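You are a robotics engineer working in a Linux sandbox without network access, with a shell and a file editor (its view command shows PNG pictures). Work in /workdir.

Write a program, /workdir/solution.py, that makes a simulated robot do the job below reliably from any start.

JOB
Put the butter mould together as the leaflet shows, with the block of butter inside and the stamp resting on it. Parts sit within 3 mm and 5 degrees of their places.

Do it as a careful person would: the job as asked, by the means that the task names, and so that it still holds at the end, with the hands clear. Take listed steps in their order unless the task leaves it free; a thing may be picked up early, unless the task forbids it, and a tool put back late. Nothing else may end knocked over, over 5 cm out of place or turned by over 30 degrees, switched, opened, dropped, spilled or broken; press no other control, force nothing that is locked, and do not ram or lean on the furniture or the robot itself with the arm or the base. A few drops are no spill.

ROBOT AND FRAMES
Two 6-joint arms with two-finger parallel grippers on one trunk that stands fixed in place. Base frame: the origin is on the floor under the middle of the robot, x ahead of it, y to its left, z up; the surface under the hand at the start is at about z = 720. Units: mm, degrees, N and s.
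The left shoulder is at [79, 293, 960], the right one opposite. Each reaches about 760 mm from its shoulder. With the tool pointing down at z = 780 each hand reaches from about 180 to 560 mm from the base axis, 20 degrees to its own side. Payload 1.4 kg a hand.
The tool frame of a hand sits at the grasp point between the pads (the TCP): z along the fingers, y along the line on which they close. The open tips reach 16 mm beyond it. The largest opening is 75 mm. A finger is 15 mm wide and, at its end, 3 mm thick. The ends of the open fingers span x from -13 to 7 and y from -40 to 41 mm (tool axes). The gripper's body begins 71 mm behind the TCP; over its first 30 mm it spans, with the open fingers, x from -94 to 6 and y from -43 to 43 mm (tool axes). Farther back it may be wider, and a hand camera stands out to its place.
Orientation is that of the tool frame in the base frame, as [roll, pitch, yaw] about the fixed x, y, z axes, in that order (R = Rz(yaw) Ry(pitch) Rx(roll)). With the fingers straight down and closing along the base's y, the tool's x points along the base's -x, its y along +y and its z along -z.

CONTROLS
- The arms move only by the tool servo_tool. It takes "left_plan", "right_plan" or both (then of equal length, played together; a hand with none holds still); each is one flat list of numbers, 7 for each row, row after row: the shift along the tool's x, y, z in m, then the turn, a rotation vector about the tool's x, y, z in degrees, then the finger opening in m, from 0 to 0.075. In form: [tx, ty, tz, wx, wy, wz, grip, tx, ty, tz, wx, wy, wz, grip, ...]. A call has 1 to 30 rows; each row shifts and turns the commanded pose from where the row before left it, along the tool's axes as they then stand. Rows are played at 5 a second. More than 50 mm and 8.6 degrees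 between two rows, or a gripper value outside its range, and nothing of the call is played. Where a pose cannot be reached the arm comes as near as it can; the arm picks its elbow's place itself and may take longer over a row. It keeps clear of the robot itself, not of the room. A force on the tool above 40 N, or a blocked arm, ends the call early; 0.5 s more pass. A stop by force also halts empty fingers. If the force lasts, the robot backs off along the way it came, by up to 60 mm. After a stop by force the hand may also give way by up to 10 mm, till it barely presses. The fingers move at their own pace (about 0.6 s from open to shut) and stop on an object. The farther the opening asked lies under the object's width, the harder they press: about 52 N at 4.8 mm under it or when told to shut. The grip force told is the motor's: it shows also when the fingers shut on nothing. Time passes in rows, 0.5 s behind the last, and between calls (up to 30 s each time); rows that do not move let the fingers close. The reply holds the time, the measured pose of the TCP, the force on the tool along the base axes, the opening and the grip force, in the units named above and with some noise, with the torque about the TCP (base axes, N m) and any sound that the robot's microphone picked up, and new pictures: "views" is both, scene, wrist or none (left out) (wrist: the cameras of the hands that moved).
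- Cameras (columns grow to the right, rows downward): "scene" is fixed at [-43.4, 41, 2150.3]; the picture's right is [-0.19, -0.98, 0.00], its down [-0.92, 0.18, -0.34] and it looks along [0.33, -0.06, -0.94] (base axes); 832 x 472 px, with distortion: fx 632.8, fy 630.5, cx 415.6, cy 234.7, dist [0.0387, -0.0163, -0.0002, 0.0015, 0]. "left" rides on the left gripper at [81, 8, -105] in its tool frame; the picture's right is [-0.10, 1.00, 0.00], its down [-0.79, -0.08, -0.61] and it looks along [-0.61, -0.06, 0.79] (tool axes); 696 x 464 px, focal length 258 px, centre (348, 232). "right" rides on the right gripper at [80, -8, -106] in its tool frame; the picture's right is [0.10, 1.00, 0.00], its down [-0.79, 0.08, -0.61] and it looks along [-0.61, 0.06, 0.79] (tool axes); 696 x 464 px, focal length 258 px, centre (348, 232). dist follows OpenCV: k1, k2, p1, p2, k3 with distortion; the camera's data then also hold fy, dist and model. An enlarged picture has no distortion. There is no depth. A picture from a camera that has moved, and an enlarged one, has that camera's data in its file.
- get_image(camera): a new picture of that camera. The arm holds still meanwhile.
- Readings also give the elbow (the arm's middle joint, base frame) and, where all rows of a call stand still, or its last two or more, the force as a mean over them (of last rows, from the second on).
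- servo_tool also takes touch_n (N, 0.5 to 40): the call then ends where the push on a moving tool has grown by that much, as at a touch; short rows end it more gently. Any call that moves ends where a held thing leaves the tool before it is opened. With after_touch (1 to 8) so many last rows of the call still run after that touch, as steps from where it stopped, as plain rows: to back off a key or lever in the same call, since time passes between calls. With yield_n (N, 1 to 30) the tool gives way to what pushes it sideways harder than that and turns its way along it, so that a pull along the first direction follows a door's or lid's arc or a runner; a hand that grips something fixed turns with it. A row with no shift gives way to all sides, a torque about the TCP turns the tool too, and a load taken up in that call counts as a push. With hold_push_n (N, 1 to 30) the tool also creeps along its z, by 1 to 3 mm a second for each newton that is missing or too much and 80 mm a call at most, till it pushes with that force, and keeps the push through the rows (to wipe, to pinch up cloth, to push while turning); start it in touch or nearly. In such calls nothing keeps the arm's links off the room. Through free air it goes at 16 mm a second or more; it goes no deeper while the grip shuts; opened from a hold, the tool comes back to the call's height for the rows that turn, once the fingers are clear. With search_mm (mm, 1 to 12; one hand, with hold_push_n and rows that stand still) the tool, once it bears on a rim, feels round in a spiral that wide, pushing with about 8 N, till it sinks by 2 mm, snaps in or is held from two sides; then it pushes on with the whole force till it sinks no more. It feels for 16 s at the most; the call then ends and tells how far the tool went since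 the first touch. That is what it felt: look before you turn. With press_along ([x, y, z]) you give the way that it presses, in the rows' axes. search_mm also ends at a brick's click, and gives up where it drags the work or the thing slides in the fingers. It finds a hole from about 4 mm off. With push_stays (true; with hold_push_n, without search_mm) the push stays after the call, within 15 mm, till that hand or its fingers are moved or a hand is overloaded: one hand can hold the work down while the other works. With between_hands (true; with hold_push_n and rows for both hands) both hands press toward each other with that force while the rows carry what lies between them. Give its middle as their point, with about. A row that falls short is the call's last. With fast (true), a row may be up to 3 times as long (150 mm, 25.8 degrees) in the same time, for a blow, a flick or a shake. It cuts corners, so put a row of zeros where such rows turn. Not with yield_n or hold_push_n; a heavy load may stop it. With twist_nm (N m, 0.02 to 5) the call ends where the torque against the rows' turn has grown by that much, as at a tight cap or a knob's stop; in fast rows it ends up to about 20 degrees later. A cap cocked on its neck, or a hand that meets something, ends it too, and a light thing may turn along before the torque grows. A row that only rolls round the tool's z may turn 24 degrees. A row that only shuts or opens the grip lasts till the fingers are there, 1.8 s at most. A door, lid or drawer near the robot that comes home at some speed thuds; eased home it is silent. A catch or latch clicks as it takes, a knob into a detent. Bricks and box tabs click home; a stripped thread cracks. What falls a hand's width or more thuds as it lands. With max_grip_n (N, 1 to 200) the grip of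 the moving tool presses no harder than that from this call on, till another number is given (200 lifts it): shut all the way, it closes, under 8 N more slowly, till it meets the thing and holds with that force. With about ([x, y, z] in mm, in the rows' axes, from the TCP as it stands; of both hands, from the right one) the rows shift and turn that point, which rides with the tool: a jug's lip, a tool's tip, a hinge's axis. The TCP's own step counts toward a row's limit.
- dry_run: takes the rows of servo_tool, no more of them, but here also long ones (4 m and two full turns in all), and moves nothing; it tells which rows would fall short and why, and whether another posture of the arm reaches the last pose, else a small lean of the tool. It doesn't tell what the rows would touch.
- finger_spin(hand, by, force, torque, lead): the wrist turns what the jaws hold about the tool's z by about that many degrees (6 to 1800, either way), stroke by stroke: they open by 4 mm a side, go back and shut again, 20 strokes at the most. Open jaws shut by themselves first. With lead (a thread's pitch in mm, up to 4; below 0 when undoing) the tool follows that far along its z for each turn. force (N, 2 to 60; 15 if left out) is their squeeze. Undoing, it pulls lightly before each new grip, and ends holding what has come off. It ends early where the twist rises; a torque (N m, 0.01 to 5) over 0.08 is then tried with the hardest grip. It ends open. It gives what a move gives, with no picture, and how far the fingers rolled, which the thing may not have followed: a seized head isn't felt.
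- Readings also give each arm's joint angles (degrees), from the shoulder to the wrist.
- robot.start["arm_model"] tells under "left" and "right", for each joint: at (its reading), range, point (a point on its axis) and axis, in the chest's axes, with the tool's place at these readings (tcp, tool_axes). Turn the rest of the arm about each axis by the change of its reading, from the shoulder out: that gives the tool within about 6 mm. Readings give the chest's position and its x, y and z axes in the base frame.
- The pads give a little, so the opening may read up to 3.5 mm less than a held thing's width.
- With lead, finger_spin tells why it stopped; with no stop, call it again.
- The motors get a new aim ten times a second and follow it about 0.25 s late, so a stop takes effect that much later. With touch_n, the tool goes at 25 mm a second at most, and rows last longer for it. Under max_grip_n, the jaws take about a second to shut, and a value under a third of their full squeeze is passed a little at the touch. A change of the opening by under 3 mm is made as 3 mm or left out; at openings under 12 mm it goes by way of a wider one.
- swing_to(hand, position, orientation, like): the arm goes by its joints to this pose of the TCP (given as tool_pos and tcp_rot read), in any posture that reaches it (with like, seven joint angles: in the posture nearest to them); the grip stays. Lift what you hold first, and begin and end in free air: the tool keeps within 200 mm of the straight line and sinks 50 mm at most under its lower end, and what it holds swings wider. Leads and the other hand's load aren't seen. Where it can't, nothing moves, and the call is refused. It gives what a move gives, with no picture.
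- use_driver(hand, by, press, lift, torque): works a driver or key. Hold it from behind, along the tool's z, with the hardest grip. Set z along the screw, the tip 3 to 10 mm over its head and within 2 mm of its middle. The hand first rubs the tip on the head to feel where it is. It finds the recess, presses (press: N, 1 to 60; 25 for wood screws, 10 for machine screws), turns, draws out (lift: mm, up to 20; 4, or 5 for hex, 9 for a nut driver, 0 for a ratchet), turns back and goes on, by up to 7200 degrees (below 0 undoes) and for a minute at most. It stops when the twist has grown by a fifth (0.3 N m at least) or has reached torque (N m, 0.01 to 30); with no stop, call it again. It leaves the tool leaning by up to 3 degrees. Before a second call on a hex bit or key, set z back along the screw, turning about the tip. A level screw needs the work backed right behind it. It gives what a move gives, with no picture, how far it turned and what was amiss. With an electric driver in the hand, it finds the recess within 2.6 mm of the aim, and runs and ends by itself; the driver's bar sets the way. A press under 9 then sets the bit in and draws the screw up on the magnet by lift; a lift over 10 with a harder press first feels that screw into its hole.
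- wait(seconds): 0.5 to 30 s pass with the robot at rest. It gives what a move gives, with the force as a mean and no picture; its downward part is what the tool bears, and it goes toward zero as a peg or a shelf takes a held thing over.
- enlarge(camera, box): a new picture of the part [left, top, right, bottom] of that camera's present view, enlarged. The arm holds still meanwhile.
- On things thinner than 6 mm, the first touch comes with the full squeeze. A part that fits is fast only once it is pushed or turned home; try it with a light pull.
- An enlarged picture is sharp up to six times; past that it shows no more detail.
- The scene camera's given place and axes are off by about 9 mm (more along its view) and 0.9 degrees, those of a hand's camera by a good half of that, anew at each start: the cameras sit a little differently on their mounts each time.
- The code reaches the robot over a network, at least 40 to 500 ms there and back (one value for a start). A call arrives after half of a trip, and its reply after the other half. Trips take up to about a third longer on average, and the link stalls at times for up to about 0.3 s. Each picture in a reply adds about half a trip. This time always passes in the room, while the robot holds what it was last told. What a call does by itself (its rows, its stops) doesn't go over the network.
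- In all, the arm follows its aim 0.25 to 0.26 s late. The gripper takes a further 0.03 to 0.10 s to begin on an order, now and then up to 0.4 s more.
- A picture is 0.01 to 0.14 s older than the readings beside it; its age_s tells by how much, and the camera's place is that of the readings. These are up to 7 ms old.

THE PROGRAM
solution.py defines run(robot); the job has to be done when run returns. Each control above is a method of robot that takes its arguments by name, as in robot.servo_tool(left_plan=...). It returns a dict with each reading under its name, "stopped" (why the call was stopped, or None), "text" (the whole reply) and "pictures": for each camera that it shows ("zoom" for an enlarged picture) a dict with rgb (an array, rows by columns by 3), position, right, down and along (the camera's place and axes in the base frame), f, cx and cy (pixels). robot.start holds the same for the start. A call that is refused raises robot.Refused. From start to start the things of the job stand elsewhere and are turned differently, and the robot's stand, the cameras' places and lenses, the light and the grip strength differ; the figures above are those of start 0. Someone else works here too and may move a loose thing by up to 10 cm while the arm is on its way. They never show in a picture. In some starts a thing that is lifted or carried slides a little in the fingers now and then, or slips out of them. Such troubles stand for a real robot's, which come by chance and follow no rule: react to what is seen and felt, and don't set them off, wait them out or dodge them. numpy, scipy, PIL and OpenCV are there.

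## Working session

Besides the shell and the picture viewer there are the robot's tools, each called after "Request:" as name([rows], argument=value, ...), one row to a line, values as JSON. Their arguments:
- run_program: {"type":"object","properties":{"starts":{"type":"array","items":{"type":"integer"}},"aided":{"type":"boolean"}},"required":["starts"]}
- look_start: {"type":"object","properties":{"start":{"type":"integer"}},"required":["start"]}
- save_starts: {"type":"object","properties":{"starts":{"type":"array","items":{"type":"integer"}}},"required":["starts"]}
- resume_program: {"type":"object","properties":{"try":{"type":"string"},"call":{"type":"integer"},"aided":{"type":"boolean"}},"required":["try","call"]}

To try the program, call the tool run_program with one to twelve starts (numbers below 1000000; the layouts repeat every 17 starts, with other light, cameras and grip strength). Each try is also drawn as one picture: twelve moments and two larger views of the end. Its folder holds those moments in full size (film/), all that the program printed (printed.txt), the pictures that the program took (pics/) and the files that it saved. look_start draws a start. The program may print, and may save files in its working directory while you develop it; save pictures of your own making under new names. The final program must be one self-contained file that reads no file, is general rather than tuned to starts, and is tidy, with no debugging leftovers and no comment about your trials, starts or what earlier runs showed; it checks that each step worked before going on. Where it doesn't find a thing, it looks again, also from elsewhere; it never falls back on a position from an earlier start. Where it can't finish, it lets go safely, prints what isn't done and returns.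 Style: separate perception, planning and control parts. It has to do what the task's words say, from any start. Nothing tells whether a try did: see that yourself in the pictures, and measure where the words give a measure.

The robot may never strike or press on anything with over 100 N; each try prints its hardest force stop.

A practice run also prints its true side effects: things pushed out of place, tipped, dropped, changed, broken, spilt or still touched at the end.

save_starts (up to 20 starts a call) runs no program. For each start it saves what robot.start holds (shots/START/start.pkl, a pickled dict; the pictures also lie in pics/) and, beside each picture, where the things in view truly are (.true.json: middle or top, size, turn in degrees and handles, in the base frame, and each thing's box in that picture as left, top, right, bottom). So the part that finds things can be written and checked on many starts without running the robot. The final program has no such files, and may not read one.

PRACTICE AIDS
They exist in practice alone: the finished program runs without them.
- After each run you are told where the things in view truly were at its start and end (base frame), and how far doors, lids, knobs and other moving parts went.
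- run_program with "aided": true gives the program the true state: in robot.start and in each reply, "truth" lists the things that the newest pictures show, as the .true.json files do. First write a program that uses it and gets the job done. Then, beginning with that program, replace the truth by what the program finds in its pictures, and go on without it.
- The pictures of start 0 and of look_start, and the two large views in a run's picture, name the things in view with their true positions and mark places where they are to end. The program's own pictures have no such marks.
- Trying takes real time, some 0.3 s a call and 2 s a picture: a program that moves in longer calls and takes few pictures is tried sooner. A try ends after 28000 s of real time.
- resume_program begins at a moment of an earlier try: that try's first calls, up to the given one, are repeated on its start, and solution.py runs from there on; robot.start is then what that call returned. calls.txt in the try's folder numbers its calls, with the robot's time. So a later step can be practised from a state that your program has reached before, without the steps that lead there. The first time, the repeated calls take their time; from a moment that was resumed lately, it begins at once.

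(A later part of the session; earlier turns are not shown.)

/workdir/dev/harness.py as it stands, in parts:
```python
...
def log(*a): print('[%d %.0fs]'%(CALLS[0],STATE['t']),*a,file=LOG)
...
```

View /tmp/m.png

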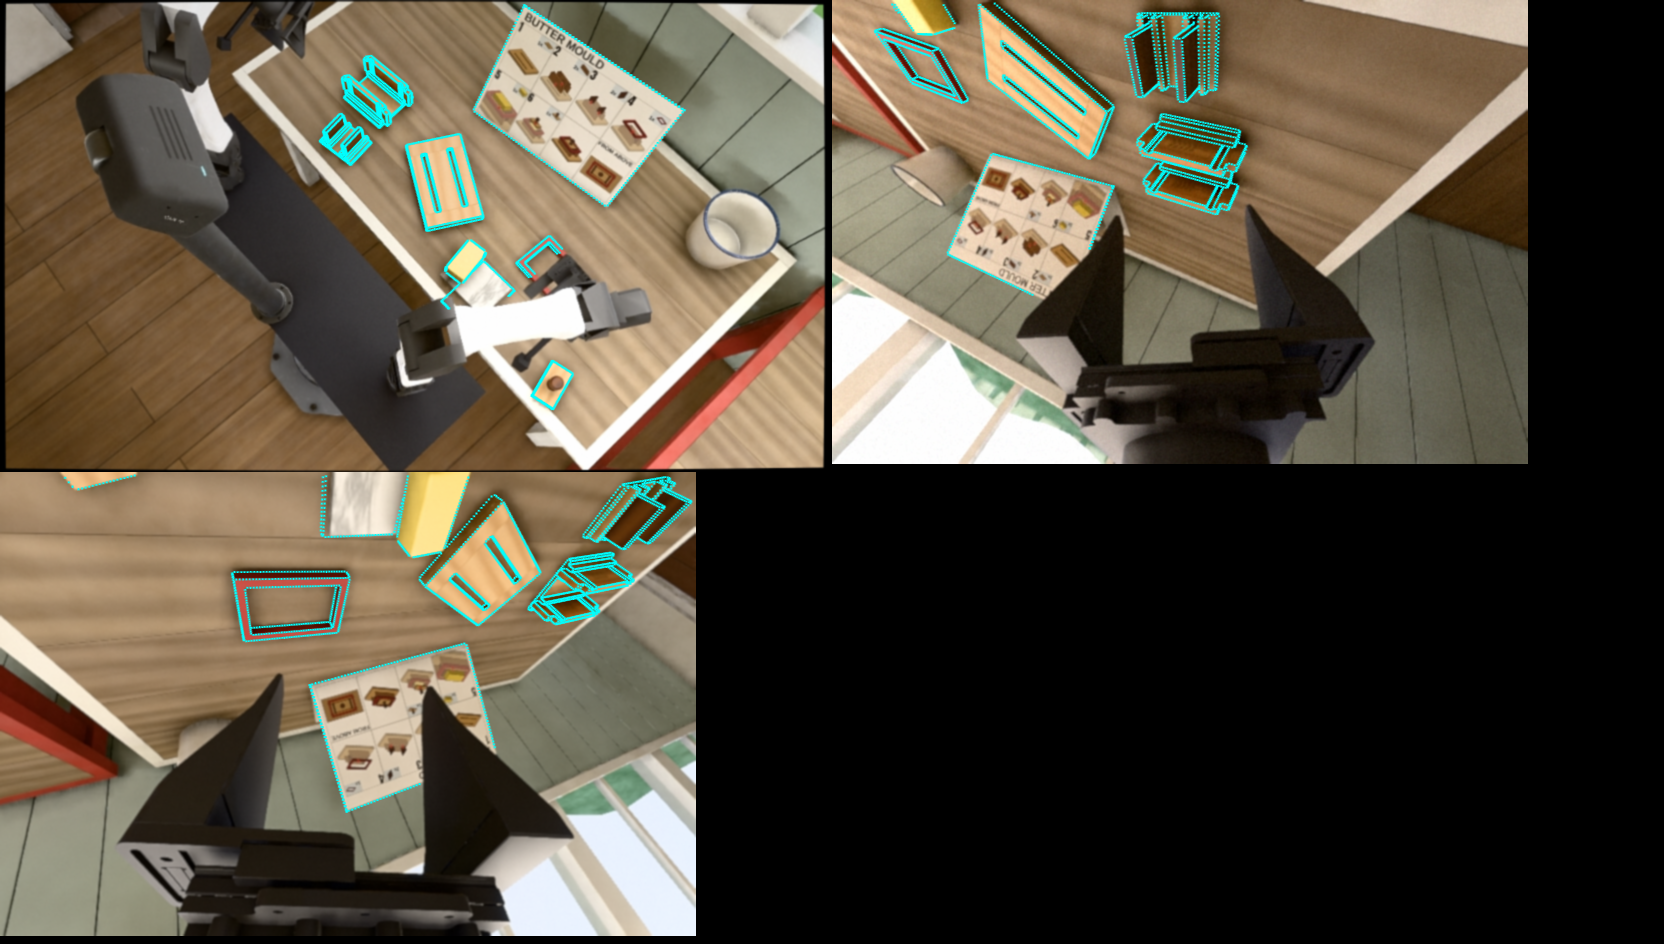

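Request:
run_program(starts=[1079,1096,1077,1078,1081,1085,1071,1072,1073,1080,1084,1087])

```text
start 1079: the program ran to its end; ended at 1024 s after 502 calls; force stops 0; side effects: none; picture: runs/065_start1079/film.png
truly, at the start (base frame, mm): butter mould base middle [520.0, -124.0, 731.0], turned -4.0 degrees; grooved side board middle [676.0, 82.0, 763.0], turned -95.0 degrees; dark end board middle [442.0, 158.0, 758.0], turned -121.0 degrees; grooved side board middle [596.0, 89.0, 763.0], turned -95.0 degrees; dark end board middle [473.0, 210.0, 758.0], turned -121.0 degrees; mould hoop middle [586.0, -418.0, 728.0], turned 45.0 degrees; block of cold butter middle [340.0, -141.0, 743.0], turned -116.0 degrees; butter stamp middle [350.0, -525.0, 749.0], turned -88.0 degrees; butter slab middle [378.0, -327.0, 725.0], turned -94.0 degrees; short board rack middle [458.0, 184.0, 732.0], turned -31.0 degrees; long board rack middle [636.0, 86.0, 732.0], turned -95.0 degrees
truly, at the end (base frame, mm): butter mould base middle [508.0, -123.0, 731.0], turned -3.0 degrees; grooved side board middle [510.0, -89.0, 767.0], turned -3.0 degrees; dark end board middle [560.0, -126.0, 772.0], turned 177.0 degrees; grooved side board middle [506.0, -156.0, 767.0], turned 177.0 degrees; dark end board middle [455.0, -120.0, 772.0], turned 177.0 degrees; mould hoop middle [507.0, -123.0, 794.0], turned 177.0 degrees; block of cold butter middle [509.0, -123.0, 765.0], turned 177.0 degrees; butter stamp middle [507.0, -121.0, 817.0], turned -3.0 degrees; butter slab middle [378.0, -327.0, 725.0], turned -94.0 degrees; short board rack middle [459.0, 186.0, 732.0], turned -31.0 degrees
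Planning anew: the fingers did not close on the long rack
Planning anew: the butter is not where it was
The mould is put together.

start 1096: the program ran to its end; ended at 1170 s after 588 calls; force stops 0; side effects: none; picture: runs/065_start1096/film.png
truly, at the start (base frame, mm): butter mould base middle [520.0, -124.0, 731.0], turned -4.0 degrees; grooved side board middle [676.0, 82.0, 763.0], turned -95.0 degrees; dark end board middle [442.0, 158.0, 758.0], turned -121.0 degrees; grooved side board middle [596.0, 89.0, 763.0], turned -95.0 degrees; dark end board middle [473.0, 210.0, 758.0], turned -121.0 degrees; mould hoop middle [586.0, -418.0, 728.0], turned 45.0 degrees; block of cold butter middle [340.0, -141.0, 743.0], turned -116.0 degrees; butter stamp middle [350.0, -525.0, 749.0], turned -88.0 degrees; butter slab middle [378.0, -327.0, 725.0], turned -94.0 degrees; short board rack middle [458.0, 184.0, 732.0], turned -31.0 degrees; long board rack middle [636.0, 86.0, 732.0], turned -95.0 degrees
truly, at the end (base frame, mm): butter mould base middle [520.0, -123.0, 731.0], turned -4.0 degrees; grooved side board middle [517.0, -157.0, 767.0], turned 176.0 degrees; dark end board middle [572.0, -127.0, 772.0], turned -4.0 degrees; grooved side board middle [522.0, -90.0, 767.0], turned -4.0 degrees; dark end board middle [468.0, -120.0, 772.0], turned 176.0 degrees; mould hoop middle [519.0, -123.0, 794.0], turned 176.0 degrees; block of cold butter middle [519.0, -124.0, 765.0], turned 176.0 degrees; butter stamp middle [520.0, -123.0, 817.0], turned -4.0 degrees; butter slab middle [378.0, -327.0, 725.0], turned -94.0 degrees; short board rack middle [458.0, 184.0, 732.0], turned -31.0 degrees
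Planning anew: the side board left the fingers
Planning anew: the side board left the fingers
Planning anew: the side board does not go in as it is held
Planning anew: the hoop left the fingers
The mould is put together.

start 1077: the program ran to its end; ended at 840 s after 499 calls; force stops 0; side effects: bm butter broken; picture: runs/065_start1077/film.png
truly, at the start (base frame, mm): butter mould base middle [443.0, 58.0, 731.0], turned 149.0 degrees; grooved side board middle [688.0, 313.0, 763.0], turned -77.0 degrees; dark end board middle [322.0, 254.0, 758.0], turned -93.0 degrees; grooved side board middle [610.0, 295.0, 763.0], turned -77.0 degrees; dark end board middle [325.0, 314.0, 758.0], turned -93.0 degrees; mould hoop middle [344.0, -379.0, 728.0], turned -69.0 degrees; block of cold butter middle [590.0, -128.0, 743.0], turned 140.0 degrees; butter stamp middle [550.0, -258.0, 749.0], turned 62.0 degrees; short board rack middle [323.0, 284.0, 732.0], turned -3.0 degrees; butter slab middle [349.0, -198.0, 725.0], turned -93.0 degrees; long board rack middle [649.0, 304.0, 732.0], turned -77.0 degrees
truly, at the end (base frame, mm): butter mould base middle [441.0, 59.0, 731.0], turned 149.0 degrees; grooved side board middle [458.0, 88.0, 767.0], turned -31.0 degrees; dark end board middle [485.0, 32.0, 772.0], turned -31.0 degrees; grooved side board middle [423.0, 31.0, 767.0], turned 149.0 degrees; dark end board middle [396.0, 87.0, 772.0], turned -31.0 degrees; mould hoop middle [440.0, 60.0, 794.0], turned -31.0 degrees; block of cold butter middle [439.0, 58.0, 765.0], turned 150.0 degrees; butter stamp middle [440.0, 60.0, 817.0], turned -31.0 degrees; short board rack middle [323.0, 284.0, 732.0], turned -3.0 degrees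; butter slab middle [349.0, -198.0, 725.0], turned -93.0 degrees; long board rack middle [641.0, 305.0, 732.0], turned -76.0 degrees
Planning anew: the fingers did not close on the butter
Planning anew: the butter lies otherwise than thought
Planning anew: the butter is not where it was
Planning anew: the fingers did not close on the butter
Planning anew: the butter is not where it was
The mould is put together.

start 1078: the program ran to its end; ended at 936 s after 437 calls; force stops 0; side effects: none; picture: runs/065_start1078/film.png
truly, at the start (base frame, mm): butter mould base middle [468.0, 63.0, 731.0], turned -171.0 degrees; grooved side board middle [651.0, 295.0, 763.0], turned -89.0 degrees; dark end board middle [477.0, 329.0, 758.0], turned -79.0 degrees; grooved side board middle [571.0, 294.0, 763.0], turned -89.0 degrees; dark end board middle [466.0, 388.0, 758.0], turned -79.0 degrees; mould hoop middle [585.0, -289.0, 728.0], turned 155.0 degrees; block of cold butter middle [531.0, -152.0, 743.0], turned -11.0 degrees; butter stamp middle [366.0, -318.0, 749.0], turned -63.0 degrees; short board rack middle [471.0, 358.0, 732.0], turned 11.0 degrees; butter slab middle [381.0, -160.0, 725.0], turned -89.0 degrees; long board rack middle [611.0, 294.0, 732.0], turned -89.0 degrees
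truly, at the end (base frame, mm): butter mould base middle [456.0, 30.0, 731.0], turned -174.0 degrees; grooved side board middle [458.0, -3.0, 767.0], turned -174.0 degrees; dark end board middle [507.0, 34.0, 772.0], turned -175.0 degrees; grooved side board middle [452.0, 63.0, 767.0], turned 6.0 degrees; dark end board middle [403.0, 24.0, 772.0], turned -175.0 degrees; mould hoop middle [455.0, 30.0, 794.0], turned -174.0 degrees; block of cold butter middle [456.0, 32.0, 765.0], turned 5.0 degrees; butter stamp middle [456.0, 31.0, 817.0], turned 6.0 degrees; short board rack middle [471.0, 358.0, 732.0], turned 11.0 degrees; butter slab middle [381.0, -160.0, 725.0], turned -89.0 degrees; long board rack middle [604.0, 300.0, 732.0], turned -88.0 degrees
Planning anew: the hoop left the fingers
Planning anew: the stamp left the fingers
The mould is put together.

start 1081: the program ran to its end; ended at 536 s after 310 calls; force stops 0; side effects: none; picture: runs/065_start1081/film.png
truly, at the start (base frame, mm): butter mould base middle [456.0, 2.0, 731.0], turned -119.0 degrees; grooved side board middle [535.0, 302.0, 763.0], turned -85.0 degrees; dark end board middle [351.0, 225.0, 758.0], turned -82.0 degrees; grooved side board middle [455.0, 296.0, 763.0], turned -85.0 degrees; dark end board middle [343.0, 284.0, 758.0], turned -82.0 degrees; mould hoop middle [490.0, -351.0, 728.0], turned 87.0 degrees; block of cold butter middle [346.0, -190.0, 753.0], turned 8.0 degrees; butter stamp middle [300.0, -522.0, 749.0], turned -165.0 degrees; short board rack middle [347.0, 255.0, 732.0], turned 8.0 degrees; long board rack middle [495.0, 299.0, 732.0], turned -85.0 degrees; butter slab middle [337.0, -236.0, 725.0], turned -89.0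 degrees
truly, at the end (base frame, mm): butter mould base middle [454.0, 4.0, 731.0], turned -119.0 degrees; grooved side board middle [424.0, 19.0, 767.0], turned 61.0 degrees; dark end board middle [428.0, -42.0, 772.0], turned -118.0 degrees; grooved side board middle [483.0, -12.0, 767.0], turned -119.0 degrees; dark end board middle [478.0, 49.0, 772.0], turned -118.0 degrees; mould hoop middle [454.0, 4.0, 794.0], turned 61.0 degrees; block of cold butter middle [453.0, 4.0, 765.0], turned 62.0 degrees; butter stamp middle [454.0, 5.0, 817.0], turned -118.0 degrees; short board rack middle [347.0, 255.0, 732.0], turned 8.0 degrees; butter slab middle [337.0, -236.0, 725.0], turned -89.0 degrees; long board rack middle [495.0, 299.0, 732.0], turned -85.0 degrees
The mould is put together.

start 1085: the program ran to its end; ended at 958 s after 486 calls; force stops 0; side effects: none; picture: runs/065_start1085/film.png
truly, at the start (base frame, mm): butter mould base middle [575.0, -62.0, 731.0], turned 54.0 degrees; grooved side board middle [592.0, 186.0, 763.0], turned -110.0 degrees; dark end board middle [395.0, 101.0, 758.0], turned -79.0 degrees; grooved side board middle [517.0, 214.0, 763.0], turned -110.0 degrees; dark end board middle [384.0, 160.0, 758.0], turned -79.0 degrees; mould hoop middle [594.0, -323.0, 728.0], turned 179.0 degrees; block of cold butter middle [392.0, -40.0, 743.0], turned 65.0 degrees; butter stamp middle [503.0, -532.0, 749.0], turned 71.0 degrees; short board rack middle [389.0, 131.0, 732.0], turned 11.0 degrees; butter slab middle [400.0, -303.0, 725.0], turned -91.0 degrees; long board rack middle [555.0, 200.0, 732.0], turned -110.0 degrees
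truly, at the end (base frame, mm): butter mould base middle [525.0, -90.0, 731.0], turned 93.0 degrees; grooved side board middle [559.0, -89.0, 767.0], turned -87.0 degrees; dark end board middle [523.0, -38.0, 772.0], turned -87.0 degrees; grooved side board middle [492.0, -92.0, 767.0], turned 93.0 degrees; dark end board middle [527.0, -143.0, 772.0], turned -87.0 degrees; mould hoop middle [526.0, -91.0, 794.0], turned -87.0 degrees; block of cold butter middle [525.0, -90.0, 765.0], turned -87.0 degrees; butter stamp middle [525.0, -89.0, 817.0], turned 93.0 degrees; butter slab middle [400.0, -303.0, 725.0], turned -91.0 degrees; short board rack middle [389.0, 130.0, 732.0], turned 11.0 degrees; long board rack middle [560.0, 198.0, 732.0], turned -110.0 degrees
The mould is put together.

start 1071: the program ran to its end; ended at 611 s after 344 calls; force stops 0; side effects: none; picture: runs/065_start1071/film.png
truly, at the start (base frame, mm): butter mould base middle [416.0, -8.0, 731.0], turned -6.0 degrees; grooved side board middle [656.0, 289.0, 763.0], turned -67.0 degrees; dark end board middle [369.0, 131.0, 758.0], turned -116.0 degrees; grooved side board middle [582.0, 258.0, 763.0], turned -67.0 degrees; dark end board middle [395.0, 185.0, 758.0], turned -116.0 degrees; mould hoop middle [563.0, -204.0, 728.0], turned -105.0 degrees; block of cold butter middle [334.0, -241.0, 753.0], turned 93.0 degrees; butter stamp middle [504.0, -473.0, 749.0], turned 121.0 degrees; short board rack middle [382.0, 158.0, 732.0], turned -26.0 degrees; butter slab middle [358.0, -213.0, 725.0], turned -100.0 degrees; long board rack middle [619.0, 273.0, 732.0], turned -67.0 degrees
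truly, at the end (base frame, mm): butter mould base middle [416.0, -7.0, 731.0], turned -7.0 degrees; grooved side board middle [419.0, 26.0, 767.0], turned -7.0 degrees; dark end board middle [467.0, -14.0, 772.0], turned 173.0 degrees; grooved side board middle [411.0, -40.0, 767.0], turned 173.0 degrees; dark end board middle [363.0, -2.0, 772.0], turned 173.0 degrees; mould hoop middle [415.0, -7.0, 794.0], turned -7.0 degrees; block of cold butter middle [414.0, -6.0, 765.0], turned -6.0 degrees; butter stamp middle [416.0, -7.0, 817.0], turned 173.0 degrees; butter slab middle [358.0, -213.0, 725.0], turned -100.0 degrees; short board rack middle [382.0, 158.0, 732.0], turned -26.0 degrees; long board rack middle [622.0, 275.0, 732.0], turned -67.0 degrees
The mould is put together.

start 1072: the program ran to its end; ended at 682 s after 372 calls; force stops 0; side effects: none; picture: runs/065_start1072/film.png
truly, at the start (base frame, mm): butter mould base middle [340.0, 32.0, 731.0], turned -87.0 degrees; grooved side board middle [612.0, 238.0, 763.0], turned -113.0 degrees; dark end board middle [392.0, 238.0, 758.0], turned -106.0 degrees; grooved side board middle [539.0, 269.0, 763.0], turned -113.0 degrees; dark end board middle [409.0, 296.0, 758.0], turned -106.0 degrees; mould hoop middle [683.0, -250.0, 728.0], turned -101.0 degrees; block of cold butter middle [550.0, -99.0, 753.0], turned 169.0 degrees; butter stamp middle [563.0, -417.0, 749.0], turned -105.0 degrees; short board rack middle [400.0, 267.0, 732.0], turned -16.0 degrees; long board rack middle [575.0, 254.0, 732.0], turned -113.0 degrees; butter slab middle [505.0, -96.0, 725.0], turned -104.0 degrees
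truly, at the end (base frame, mm): butter mould base middle [339.0, 32.0, 731.0], turned -86.0 degrees; grooved side board middle [373.0, 34.0, 767.0], turned -86.0 degrees; dark end board middle [343.0, -21.0, 772.0], turned -86.0 degrees; grooved side board middle [306.0, 30.0, 767.0], turned 94.0 degrees; dark end board middle [337.0, 84.0, 772.0], turned -86.0 degrees; mould hoop middle [339.0, 31.0, 794.0], turned -86.0 degrees; block of cold butter middle [340.0, 33.0, 765.0], turned -86.0 degrees; butter stamp middle [339.0, 33.0, 817.0], turned 94.0 degrees; short board rack middle [400.0, 267.0, 732.0], turned -16.0 degrees; long board rack middle [577.0, 254.0, 732.0], turned -114.0 degrees
Planning anew: the side board lies otherwise than thought
Planning anew: the end board is not in its seat
The mould is put together.

start 1073: the program ran to its end; ended at 1131 s after 497 calls; force stops 0; side effects: none; picture: runs/065_start1073/film.png
truly, at the start (base frame, mm): butter mould base middle [629.0, -29.0, 731.0], turned -108.0 degrees; grooved side board middle [780.0, 175.0, 763.0], turned -167.0 degrees; dark end board middle [510.0, 117.0, 758.0], turned -97.0 degrees; grooved side board middle [762.0, 253.0, 763.0], turned -167.0 degrees; dark end board middle [517.0, 177.0, 758.0], turned -97.0 degrees; mould hoop middle [400.0, -368.0, 728.0], turned 131.0 degrees; block of cold butter middle [364.0, -94.0, 751.0], turned -41.0 degrees; butter stamp middle [207.0, -198.0, 749.0], turned -137.0 degrees; butter slab middle [328.0, -35.0, 725.0], turned -122.0 degrees; short board rack middle [513.0, 147.0, 732.0], turned -7.0 degrees; long board rack middle [771.0, 214.0, 732.0], turned -167.0 degrees
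truly, at the end (base frame, mm): butter mould base middle [628.0, -25.0, 731.0], turned -108.0 degrees; grooved side board middle [659.0, -35.0, 767.0], turned -108.0 degrees; dark end board middle [644.0, 25.0, 772.0], turned -109.0 degrees; grooved side board middle [596.0, -14.0, 767.0], turned 72.0 degrees; dark end board middle [612.0, -74.0, 772.0], turned -108.0 degrees; mould hoop middle [628.0, -24.0, 794.0], turned 72.0 degrees; block of cold butter middle [627.0, -24.0, 765.0], turned 72.0 degrees; butter stamp middle [628.0, -25.0, 817.0], turned 71.0 degrees; whey pail middle [494.0, -639.0, 790.0], turned -131.0 degrees; short board rack middle [514.0, 146.0, 732.0], turned -8.0 degrees
The mould is put together.

start 1080: the program ran to its end; ended at 640 s after 369 calls; force stops 0; side effects: none; picture: runs/065_start1080/film.png
truly, at the start (base frame, mm): butter mould base middle [534.0, -118.0, 731.0], turned -110.0 degrees; grooved side board middle [551.0, 132.0, 763.0], turned -101.0 degrees; dark end board middle [332.0, 141.0, 758.0], turned -76.0 degrees; grooved side board middle [472.0, 147.0, 763.0], turned -101.0 degrees; dark end board middle [318.0, 199.0, 758.0], turned -76.0 degrees; mould hoop middle [548.0, -475.0, 728.0], turned 31.0 degrees; block of cold butter middle [298.0, -286.0, 749.0], turned -85.0 degrees; butter stamp middle [364.0, -500.0, 749.0], turned 52.0 degrees; butter slab middle [368.0, -358.0, 725.0], turned -94.0 degrees; short board rack middle [325.0, 170.0, 732.0], turned 14.0 degrees
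truly, at the end (base frame, mm): butter mould base middle [411.0, -64.0, 731.0], turned -119.0 degrees; grooved side board middle [382.0, -47.0, 767.0], turned 61.0 degrees; dark end board middle [385.0, -109.0, 772.0], turned -119.0 degrees; grooved side board middle [440.0, -80.0, 767.0], turned -119.0 degrees; dark end board middle [436.0, -18.0, 772.0], turned -119.0 degrees; mould hoop middle [412.0, -63.0, 794.0], turned 61.0 degrees; block of cold butter middle [410.0, -63.0, 765.0], turned 61.0 degrees; butter stamp middle [411.0, -64.0, 817.0], turned 61.0 degrees; butter slab middle [368.0, -358.0, 725.0], turned -94.0 degrees; short board rack middle [325.0, 169.0, 732.0], turned 13.0 degrees; long board rack middle [511.0, 139.0, 732.0], turned -101.0 degrees
Planning anew: the side board lies otherwise than thought
Planning anew: the butter has moved
The mould is put together.

start 1084: the program ran to its end; ended at 903 s after 493 calls; force stops 0; side effects: none; picture: runs/065_start1084/film.png
truly, at the start (base frame, mm): butter mould base middle [529.0, -204.0, 731.0], turned -48.0 degrees; grooved side board middle [761.0, -21.0, 763.0], turned -162.0 degrees; dark end board middle [549.0, 64.0, 758.0], turned -148.0 degrees; grooved side board middle [736.0, 55.0, 763.0], turned -162.0 degrees; dark end board middle [600.0, 96.0, 758.0], turned -148.0 degrees; mould hoop middle [352.0, -561.0, 728.0], turned -72.0 degrees; block of cold butter middle [297.0, -120.0, 743.0], turned 67.0 degrees; butter stamp middle [392.0, -395.0, 749.0], turned -153.0 degrees; butter slab middle [271.0, -273.0, 725.0], turned -130.0 degrees; short board rack middle [575.0, 80.0, 732.0], turned -58.0 degrees
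truly, at the end (base frame, mm): butter mould base middle [433.0, -118.0, 731.0], turned -91.0 degrees; grooved side board middle [467.0, -119.0, 767.0], turned -91.0 degrees; dark end board middle [434.0, -66.0, 772.0], turned -91.0 degrees; grooved side board middle [400.0, -117.0, 767.0], turned 89.0 degrees; dark end board middle [431.0, -170.0, 772.0], turned -91.0 degrees; mould hoop middle [433.0, -119.0, 794.0], turned -91.0 degrees; block of cold butter middle [432.0, -118.0, 765.0], turned 88.0 degrees; butter stamp middle [434.0, -118.0, 817.0], turned -91.0 degrees; butter slab middle [271.0, -273.0, 725.0], turned -130.0 degrees
Planning anew: the hoop is not where it was
The mould is put together.

start 1087: the program ran to its end; ended at 646 s after 384 calls; force stops 0; side effects: none; picture: runs/065_start1087/film.png
truly, at the start (base frame, mm): butter mould base middle [493.0, -63.0, 731.0], turned -30.0 degrees; grooved side board middle [589.0, 154.0, 763.0], turned -111.0 degrees; dark end board middle [410.0, 160.0, 758.0], turned -74.0 degrees; grooved side board middle [514.0, 183.0, 763.0], turned -111.0 degrees; dark end board middle [394.0, 218.0, 758.0], turned -74.0 degrees; mould hoop middle [674.0, -479.0, 728.0], turned -130.0 degrees; block of cold butter middle [475.0, -350.0, 750.0], turned -94.0 degrees; butter stamp middle [346.0, -473.0, 749.0], turned 97.0 degrees; butter slab middle [407.0, -323.0, 725.0], turned -83.0 degrees; short board rack middle [402.0, 189.0, 732.0], turned 16.0 degrees; long board rack middle [551.0, 168.0, 732.0], turned -111.0 degrees
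truly, at the end (base frame, mm): butter mould base middle [489.0, -62.0, 731.0], turned -30.0 degrees; grooved side board middle [472.0, -91.0, 767.0], turned 150.0 degrees; dark end board middle [533.0, -88.0, 772.0], turned -30.0 degrees; grooved side board middle [505.0, -33.0, 767.0], turned -30.0 degrees; dark end board middle [443.0, -36.0, 772.0], turned -30.0 degrees; mould hoop middle [488.0, -61.0, 794.0], turned -30.0 degrees; block of cold butter middle [488.0, -62.0, 765.0], turned -30.0 degrees; butter stamp middle [489.0, -62.0, 817.0], turned 150.0 degrees; butter slab middle [407.0, -323.0, 725.0], turned -83.0 degrees; short board rack middle [401.0, 191.0, 732.0], turned 16.0 degrees; long board rack middle [555.0, 167.0, 732.0], turned -111.0 degrees
Planning anew: the side board lies otherwise than thought
The mould is put together.
```

```bash
cd /workdir && grep -n -E "PLAN|MISHAP|taken|STOP|SOUND" runs/065_start1077/log.txt | cut -c1-190 | tail -24; awk '/PLAN butter/{p=1} p{print; n++} n>28{exit}' runs/065_start1077/log.txt | cut -c1-170; echo; awk '/PLAN butter/{p=1} p{print; n++} n>10{exit}' runs/058_start1048/log.txt | cut -c1-170
```

```text
100:[121 224s]  taken, width 11.2 N 59.9 in hand [-0.2  0.4 -2.2  0.4  0.1 -0.1]
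125:[143 259s] === PLAN end board left cost 0.0 [-3.  0. 52.  0.  0.  0.] SEAT [52.  0.]
130:[157 279s]  taken, width 9.0 N 59.7 in hand [ 0.2  0.1 -0.   0.1 -0.2  0. ]
163:[185 323s] === PLAN end board left cost 2.5 [-3.  0. 52.  0.  0.  0.] SEAT [-52.   0.]
168:[197 341s]  taken, width 9.0 N 59.4 in hand [ 1.2 -0.2 -0.2 -0.3  0.  -0.2]
201:[227 397s] === PLAN hoop right cost 3.6 [ 73.1   4.   22.4  -7.9  -7.9 -89.8] SEAT [0. 0.]
206:[240 420s]  taken, width 11.2 N 59.8 in hand [-0.1 -2.4  0.8 -0.2  0.1  0. ]
235:[269 467s] === PLAN butter right cost 4.8 [ 0.4  0.  51.7  0.  30.   0. ] SEAT [0. 0.]
239:[280 488s] MISHAP the fingers did not close on the butter in take
247:[285 498s] === PLAN butter right cost 6.2 [ 0.4  0.  51.7  0.  30.   0. ] SEAT [0. 0.]
250:[289 507s] MISHAP the butter lies otherwise than thought in take
253:[290 511s] === PLAN butter right cost 6.2 [-0.8  0.  51.7  0.  20.   0. ] SEAT [0. 0.]
259:[298 516s] MISHAP the butter is not where it was in take
274:[306 526s] === PLAN butter right cost 5.0 [ -0.4   0.   51.7 -46.6   0.  173.9] SEAT [0. 0.]
279:[322 562s] MISHAP the fingers did not close on the butter in take
287:[327 573s] === PLAN butter right cost 5.8 [ -1.6   0.   51.5 -61.6   0.  169.1] SEAT [0. 0.]
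291:[332 583s] MISHAP the butter is not where it was in take
318:[343 592s] === PLAN butter right cost 7.0 [ 0.4  0.  51.7  0.  30.   0. ] SEAT [0. 0.]
330:[367 634s]  taken, width 45.4 N 7.4 in hand [-0.1  0.1 -0.4  0.   0.8  0.1]
375:[423 716s] === PLAN stamp right cost 0.4 [   4.2    2.4   52.6  -26.1   -7.  -148. ] SEAT [0. 0.]
380:[435 734s]  taken, width 28.4 N 59.8 in hand [-1.  -0.7 -0.9  0.1 -0.5 -1.2]
418:[477 796s] === PLAN long rack left cost 4.8 [-20.1 -40.5  32.4 -15.6  -7.  178.8] TABLE [645.3 303.4] [101.1   4.4] z
422:[488 820s]  taken, width 28.1 N 16.9 in hand [-0.2  0.1 -1.6 -0.  -0.1 -0. ]
426:[494 833s] === PLAN None
[269 467s] === PLAN butter right cost 4.8 [ 0.4  0.  51.7  0.  30.   0. ] SEAT [0. 0.]
[272 476s]    look 111 r Bu=1.00 
[274 477s]    look 112 r Bu=1.00 
[277 481s]    look 113 r Bu=0.99 
[280 488s] MISHAP the fingers did not close on the butter in take
[280 488s]  > rise
[280 488s]  > rise
[285 498s]    look 114 s B=0.91 LR=0.94 S=0.84 S=0.93 SR=0.83 E=1.00 E=0.98 H=0.95 Lf=1.00 Bu=0.89 St=0.84 Sl=0.98 
[285 498s]    look 115 l B=0.75 LR=0.94 S=0.97 S=0.93 SR=0.85 E=0.95 E=0.89 H=0.94 Lf=0.73 Bu=0.90 St=0.96 Sl=0.81 
[285 498s]    look 116 r B=0.80 LR=0.95 S=0.97 S=0.99 SR=0.95 E=0.98 E=0.97 H=0.97 Lf=0.95 Bu=0.85 St=0.89 Sl=0.69 
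[285 498s]  pail [array([ 806., -520.])]
[285 498s]  survey 119 lost []
[285 498s] === PLAN butter right cost 6.2 [ 0.4  0.  51.7  0.  30.   0. ] SEAT [0. 0.]
[288 507s]    look 120 r Bu=0.61 
[289 507s]    look 121 r Bu=0.61 
[289 507s] MISHAP the butter lies otherwise than thought in take
[289 507s]  > rise
[289 507s]  > rise
[290 511s] === PLAN butter right cost 6.2 [-0.8  0.  51.7  0.  20.   0. ] SEAT [0. 0.]
[293 514s]    look 122 r Bu=0.33 
[294 514s]    look 123 r Bu=0.61 
[296 516s]    look 124 r Bu=0.10 
[297 516s]    look 125 r Bu=0.29 
[298 516s]    look 126 l Bu=- 
[298 516s] MISHAP the butter is not where it was in take
[298 516s]  > rise
[298 516s]  > rise
[303 526s]    look 127 s B=0.94 LR=0.94 S=0.82 S=0.91 SR=0.84 E=1.00 E=0.98 H=0.96 Lf=1.00 St=0.81 Sl=0.98 
[303 526s]    look 128 l B=0.77 LR=0.94 S=0.99 S=0.93 SR=0.84 E=0.93 E=0.89 H=0.93 Lf=0.71 St=0.97 Sl=0.81 

[338 670s] === PLAN butter right cost 2.2 [  4.   -0.   50.4  15.7  -0.  179.3] SEAT [0. 0.]
[341 678s]    look 146 r Bu=1.00 
[343 680s]    look 147 r Bu=0.97 
[348 688s]    look 148 r Bu=0.99 
[352 697s] MISHAP the fingers did not close on the butter in take
[352 697s]  > rise
[352 697s]  > rise
[357 706s]    look 149 s B=0.86 LR=0.94 S=0.90 S=0.86 SR=0.80 E=1.00 E=1.00 H=0.88 Lf=0.98 Bu=0.93 St=0.83 Sl=0.87 
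[357 706s]    look 150 l B=0.85 LR=0.98 S=0.99 S=0.96 SR=0.96 E=0.95 E=0.98 H=0.98 Lf=0.97 Bu=0.55 St=0.89 Sl=1.00 
[357 706s]    look 151 r B=0.87 LR=0.89 S=1.00 S=0.97 SR=0.94 E=0.96 E=0.98 H=0.99 Lf=0.87 Bu=0.82 St=0.99 Sl=0.92 
[357 706s]  find butter False   
```

```bash
cd /workdir && python3 - <<'E'
import glob,re
for f in sorted(glob.glob('runs/0[3-6]*_start*/log.txt')):
    on=False
    for l in open(f):
        if '=== PLAN' in l: on='PLAN butter' in l and 'SHOVE' not in l; plan=l
        if on and ('taken, width' in l or 'did not close' in l):
            m=re.search(r'width (\S+) N (\S+)',l); print(f[5:-8].replace('start',''),plan.split()[5][0],'%s/%s'%m.groups() if m else 'FAIL',end='; '); on=False
E
```

```text
037_45 r 48.4/3.0; 037_45 r 48.4/3.0; 037_46 r 47.5/5.7; 037_47 r 47.9/4.7; 038_50 r 47.7/5.2; 039_103 r 47.8/4.8; 039_104 r 47.6/5.6; 039_105 r 47.5/6.0; 039_106 r 47.6/6.6; 039_107 l 47.5/5.8; 039_108 r 48.6/3.2; 039_109 r 47.5/5.8; 039_110 r 48.6/2.9; 039_111 r 47.6/5.1; 039_113 r 48.4/2.6; 039_114 r 48.5/2.7; 039_115 r 47.5/5.1; 044_120 r 48.4/3.0; 044_121 r 47.6/5.1; 044_121 l 44.4/2.9; 044_121 r 48.6/2.6; 044_121 r 48.6/2.7; 044_122 r 47.5/5.9; 044_123 r 48.5/2.5; 044_123 l 47.6/5.2; 044_124 l 47.5/6.4; 044_124 l 48.5/3.2; 044_124 l 48.5/3.2; 044_125 r 47.3/5.9; 044_125 r 47.6/5.6; 044_126 r 48.6/2.2; 044_126 r 48.6/2.7; 044_127 r 48.6/2.6; 044_128 r 47.6/6.0; 044_129 r 48.6/2.2; 044_130 r 48.4/2.8; 044_131 r 47.6/5.9; 044_131 r 48.6/2.4; 048_200 r 47.0/7.6; 048_201 r 46.9/8.0; 048_202 r 47.6/5.6; 048_203 r 47.0/8.4; 048_204 r 47.1/7.2; 048_205 r 47.1/7.8; 048_206 r 47.1/7.4; 048_207 r 47.2/7.9; 048_208 r 47.1/7.8; 048_209 l 47.0/6.9; 048_210 r 46.8/8.3; 048_211 r 47.0/7.4; 049_200 r 47.0/7.3; 049_212 r 47.0/7.4; 049_213 r 46.7/9.8; 049_214 r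 47.0/8.5; 049_216 r 47.2/7.2; 049_218 r 46.9/8.2; 049_219 r 47.2/8.9; 049_220 r 47.2/6.7; 049_221 r 47.5/5.9; 049_223 r 46.6/8.9; 049_234 r 46.9/7.6; 053_1012 r 47.0/7.7; 053_1013 r 47.0/8.8; 053_1014 r 45.8/12.4; 053_1015 r 47.0/7.9; 053_1016 r 46.9/9.1; 053_1017 r 46.0/12.2; 053_1022 r 47.0/7.7; 053_1027 r 47.2/7.6; 053_1028 r 47.1/8.1; 053_1033 r 47.1/7.1; 053_1039 r 46.8/8.9; 057_1026 r 46.9/9.1; 058_1040 r 47.1/6.9; 058_1041 r 45.6/7.8; 058_1042 l 45.8/9.1; 058_1043 r 45.6/8.7; 058_1044 r 46.8/9.6; 058_1045 r 47.1/8.0; 058_1048 r FAIL; 058_1048 r FAIL; 058_1048 r FAIL; 058_1048 r FAIL; 058_1048 r FAIL; 058_1048 r FAIL; 058_1049 r 47.0/7.4; 058_1050 r 47.2/7.3; 058_1052 r 47.7/5.0; 058_1053 r 47.0/7.6; 058_1056 r 46.6/9.1; 065_1071 r 47.1/6.8; 065_1072 r 46.9/8.3; 065_1073 r 47.2/6.6; 065_1077 r FAIL; 065_1077 r FAIL; 065_1077 r 45.4/7.4; 065_1078 r 47.2/6.7; 065_1079 r 47.0/7.6; 065_1080 r 46.8/9.2; 065_1081 r 47.9/4.8; 065_1084 r 46.6/9.0; 065_1085 r 46.8/8.3; 065_1087 r 46.7/9.5; 065_1096 r 46.8/9.5; 
```

```bash
cd /workdir && ls src dev && wc -l src/* && grep -n "LOOKOUTS" src/*.py
```

```text
dev:
_lib.py
all_detect.sh
all_plan.sh
attempts.py
basic.py
brief.sh
build.py
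colours.py
drops.py
ed.py
fall.py
fallback_034.py
fallback_039.py
fallback_052.py
fallen.pkl
fingers.py
fingers2.py
harness.py
kb.py
keys.py
kin.py
kp.py
lay.png
lay.py
laydraw.py
layouts.py
m1.png
m2.png
meas1.py
measure.py
mont.py
moves.py
offline.py
resume.sh
seated_stats.py
span.sh
t8.py
t_base.py
t_body.py
t_cal.py
t_cand.py
t_detect.py
t_fall.py
t_fallen.py
t_find.py
t_find2.py
t_first.py
t_grip.py
t_grip2.py
t_grip3.py
t_grip4.py
t_hand.py
t_ins.py
t_leaf.py
t_leaf2.py
t_mem.py
t_moves.py
t_pail.py
t_plan.py
t_prec.py
t_prec2.py
t_prec3.py
t_recon.py
t_rel.py
t_slide.py
t_slide2.py
t_state.py
t_survey.py
t_way.py
t_way2.py
t_weak.py
truth.py
x_fric.py
x_joint.py
x_stiff.py

src:
00_head.py
10_geometry.py
20_shape.py
22_linkage.py
24_hand.py
25_room.py
26_parts.py
30_fit.py
35_detect.py
40_world.py
60_routes.py
62_plan.py
70_arm.py
80_skills.py
90_job.py
    18 src/00_head.py
   114 src/10_geometry.py
    78 src/20_shape.py
    56 src/22_linkage.py
    52 src/24_hand.py
    36 src/25_room.py
   207 src/26_parts.py
   282 src/30_fit.py
   204 src/35_detect.py
   450 src/40_world.py
    74 src/60_routes.py
   435 src/62_plan.py
   127 src/70_arm.py
   351 src/80_skills.py
   119 src/90_job.py
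  2603 total
src/60_routes.py:7:LOOKOUTS = np.array([(10, 15, 92, 70, 90, 0), (45, 15, 92, 70, 90, 0), (25, 40, 55, 60, 90, 0), (-15, 15, 92, 70, 90, 0.0)])
src/90_job.py:87:        for posture, side in itertools.product(LOOKOUTS, world.hands):
src/90_job.py:88:            if world.lost() if posture is LOOKOUTS[0] else self._missing():
```

```bash
cd /workdir && cat src/90_job.py
```

```text
# ----------------------------------------------------------------------------
# The job
# ----------------------------------------------------------------------------

class Job:
    """Works through the leaflet's steps, and starts anew from what it sees when one goes wrong."""

    MOST_CARRIES, MOST_REPEATS = 50, 5

    def __init__(self, robot):
        self.robot, self.skills, self.mishaps = robot, Skills(robot), collections.Counter()
        self.world, self.planner = self.skills.world, self.skills.planner
        self.uncalibrated = [side for side in self.world.hands if not self.world.calibrate(self.world.cameras[side])]
        self.unsettled, self.in_doubt, self.tries = True, True, 0
        self.troubles = (Mishap, robot.Refused, np.linalg.LinAlgError)

    def run(self):
        for _ in range(self.MOST_CARRIES):
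            try:
                if not self._advance():
                    break
            except self.troubles as mishap:
                print(f"Planning anew: {mishap}")
                self.unsettled, self.in_doubt = True, self.in_doubt or not isinstance(mishap, Surprise)
                stage = str(mishap), len(self.world.loose_parts())
                self.mishaps[stage] += 1
                if self.mishaps[stage] > self.MOST_REPEATS:
                    break
        self._withdraw()
        self._report()

    def _advance(self):
        """Makes the next carry; tells whether there was one to make."""
        if self.unsettled:
            self._step_back()
        self._locate()
        held = self.world.held()
        self.tries = self.tries + 1 if held else 0
        carry = self.planner.onward(held, may_seat=self.tries < 2) if held else self.planner.next_carry()
        if carry is None:
            self.skills.inspect()
            return False
        if not np.isfinite(carry.cost):
            for part in self.world.loose_parts():
                if part.handled and part is not held:
                    self.world.lose(part)
            raise Mishap("no hand has a way to make the next step")
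        if not held:
            self._begin(carry)
        if self.world.held():
            self.skills.deliver(carry)
        return True

    def _begin(self, carry):
        try:
            (self.skills.shove if carry.held is None else self.skills.take)(carry)
        except Mishap as mishap:
            if not isinstance(mishap, Surprise):
                self.planner.discourage(carry)
            raise

    def _step_back(self):
        """Frees the hands from whatever they were doing; a part stays in the fingers."""
        held = self.world.held()
        if held and not held.kind.fit:
            self.skills.let_go(held)
        for side in self.world.hands:
            self.skills.rise(side)
        for side, arm in self.skills.arms.items():
            if arm.adrift:
                self.skills.park(side)
        self.unsettled = False

    def _missing(self):
        """The lost things that the job needs."""
        return [thing for thing in self.world.lost() if thing is self.world.base or thing.kind.fit or self.world.borne_by(thing)]

    def _locate(self):
        """Checks all places after a mishap, and finds what is lost: from the posts, then from one lookout after another."""
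        world, skills = self.world, self.skills
        if not self._missing() and (world.held() or not self.in_doubt):
            return
        skills.park_both()
        self.in_doubt = False
        self.uncalibrated = [side for side in self.uncalibrated if not world.calibrate(world.whole_view(side))]
        world.survey()
        for posture, side in itertools.product(LOOKOUTS, world.hands):
            if world.lost() if posture is LOOKOUTS[0] else self._missing():
                skills.park(other(side))
                skills.travel(side, posture)
                world.survey()
        world.note_ground()
        if world.base.lost and world.borne_by(world.base):
            world.lose(world.borne_by(world.base)[-1])      # the mould looks different if its last part has come out
        if self._missing():
            raise Mishap(f"the {self._missing()[0].name} is nowhere to be seen")

    def _withdraw(self):
        """Puts down what is still held and takes both hands clear."""
        for last_try in (False, False, True, True):
            try:
                self._step_back()
                held = self.world.held()
                carry = held and self.planner.onward(held, may_seat=False)
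                if carry and np.isfinite(carry.cost) and not last_try:
                    self.skills.deliver(carry)
                elif held:
                    self.skills.set_down(held)
                return self.skills.park_both()
            except self.troubles as mishap:
                print(f"While withdrawing: {mishap}")

    def _report(self):
        undone = [part.name for part in self.world.loose_parts()]
        print("Not in place: " + ", ".join(undone) if undone else "The mould is put together.")


def run(robot):
    Job(robot).run()
```

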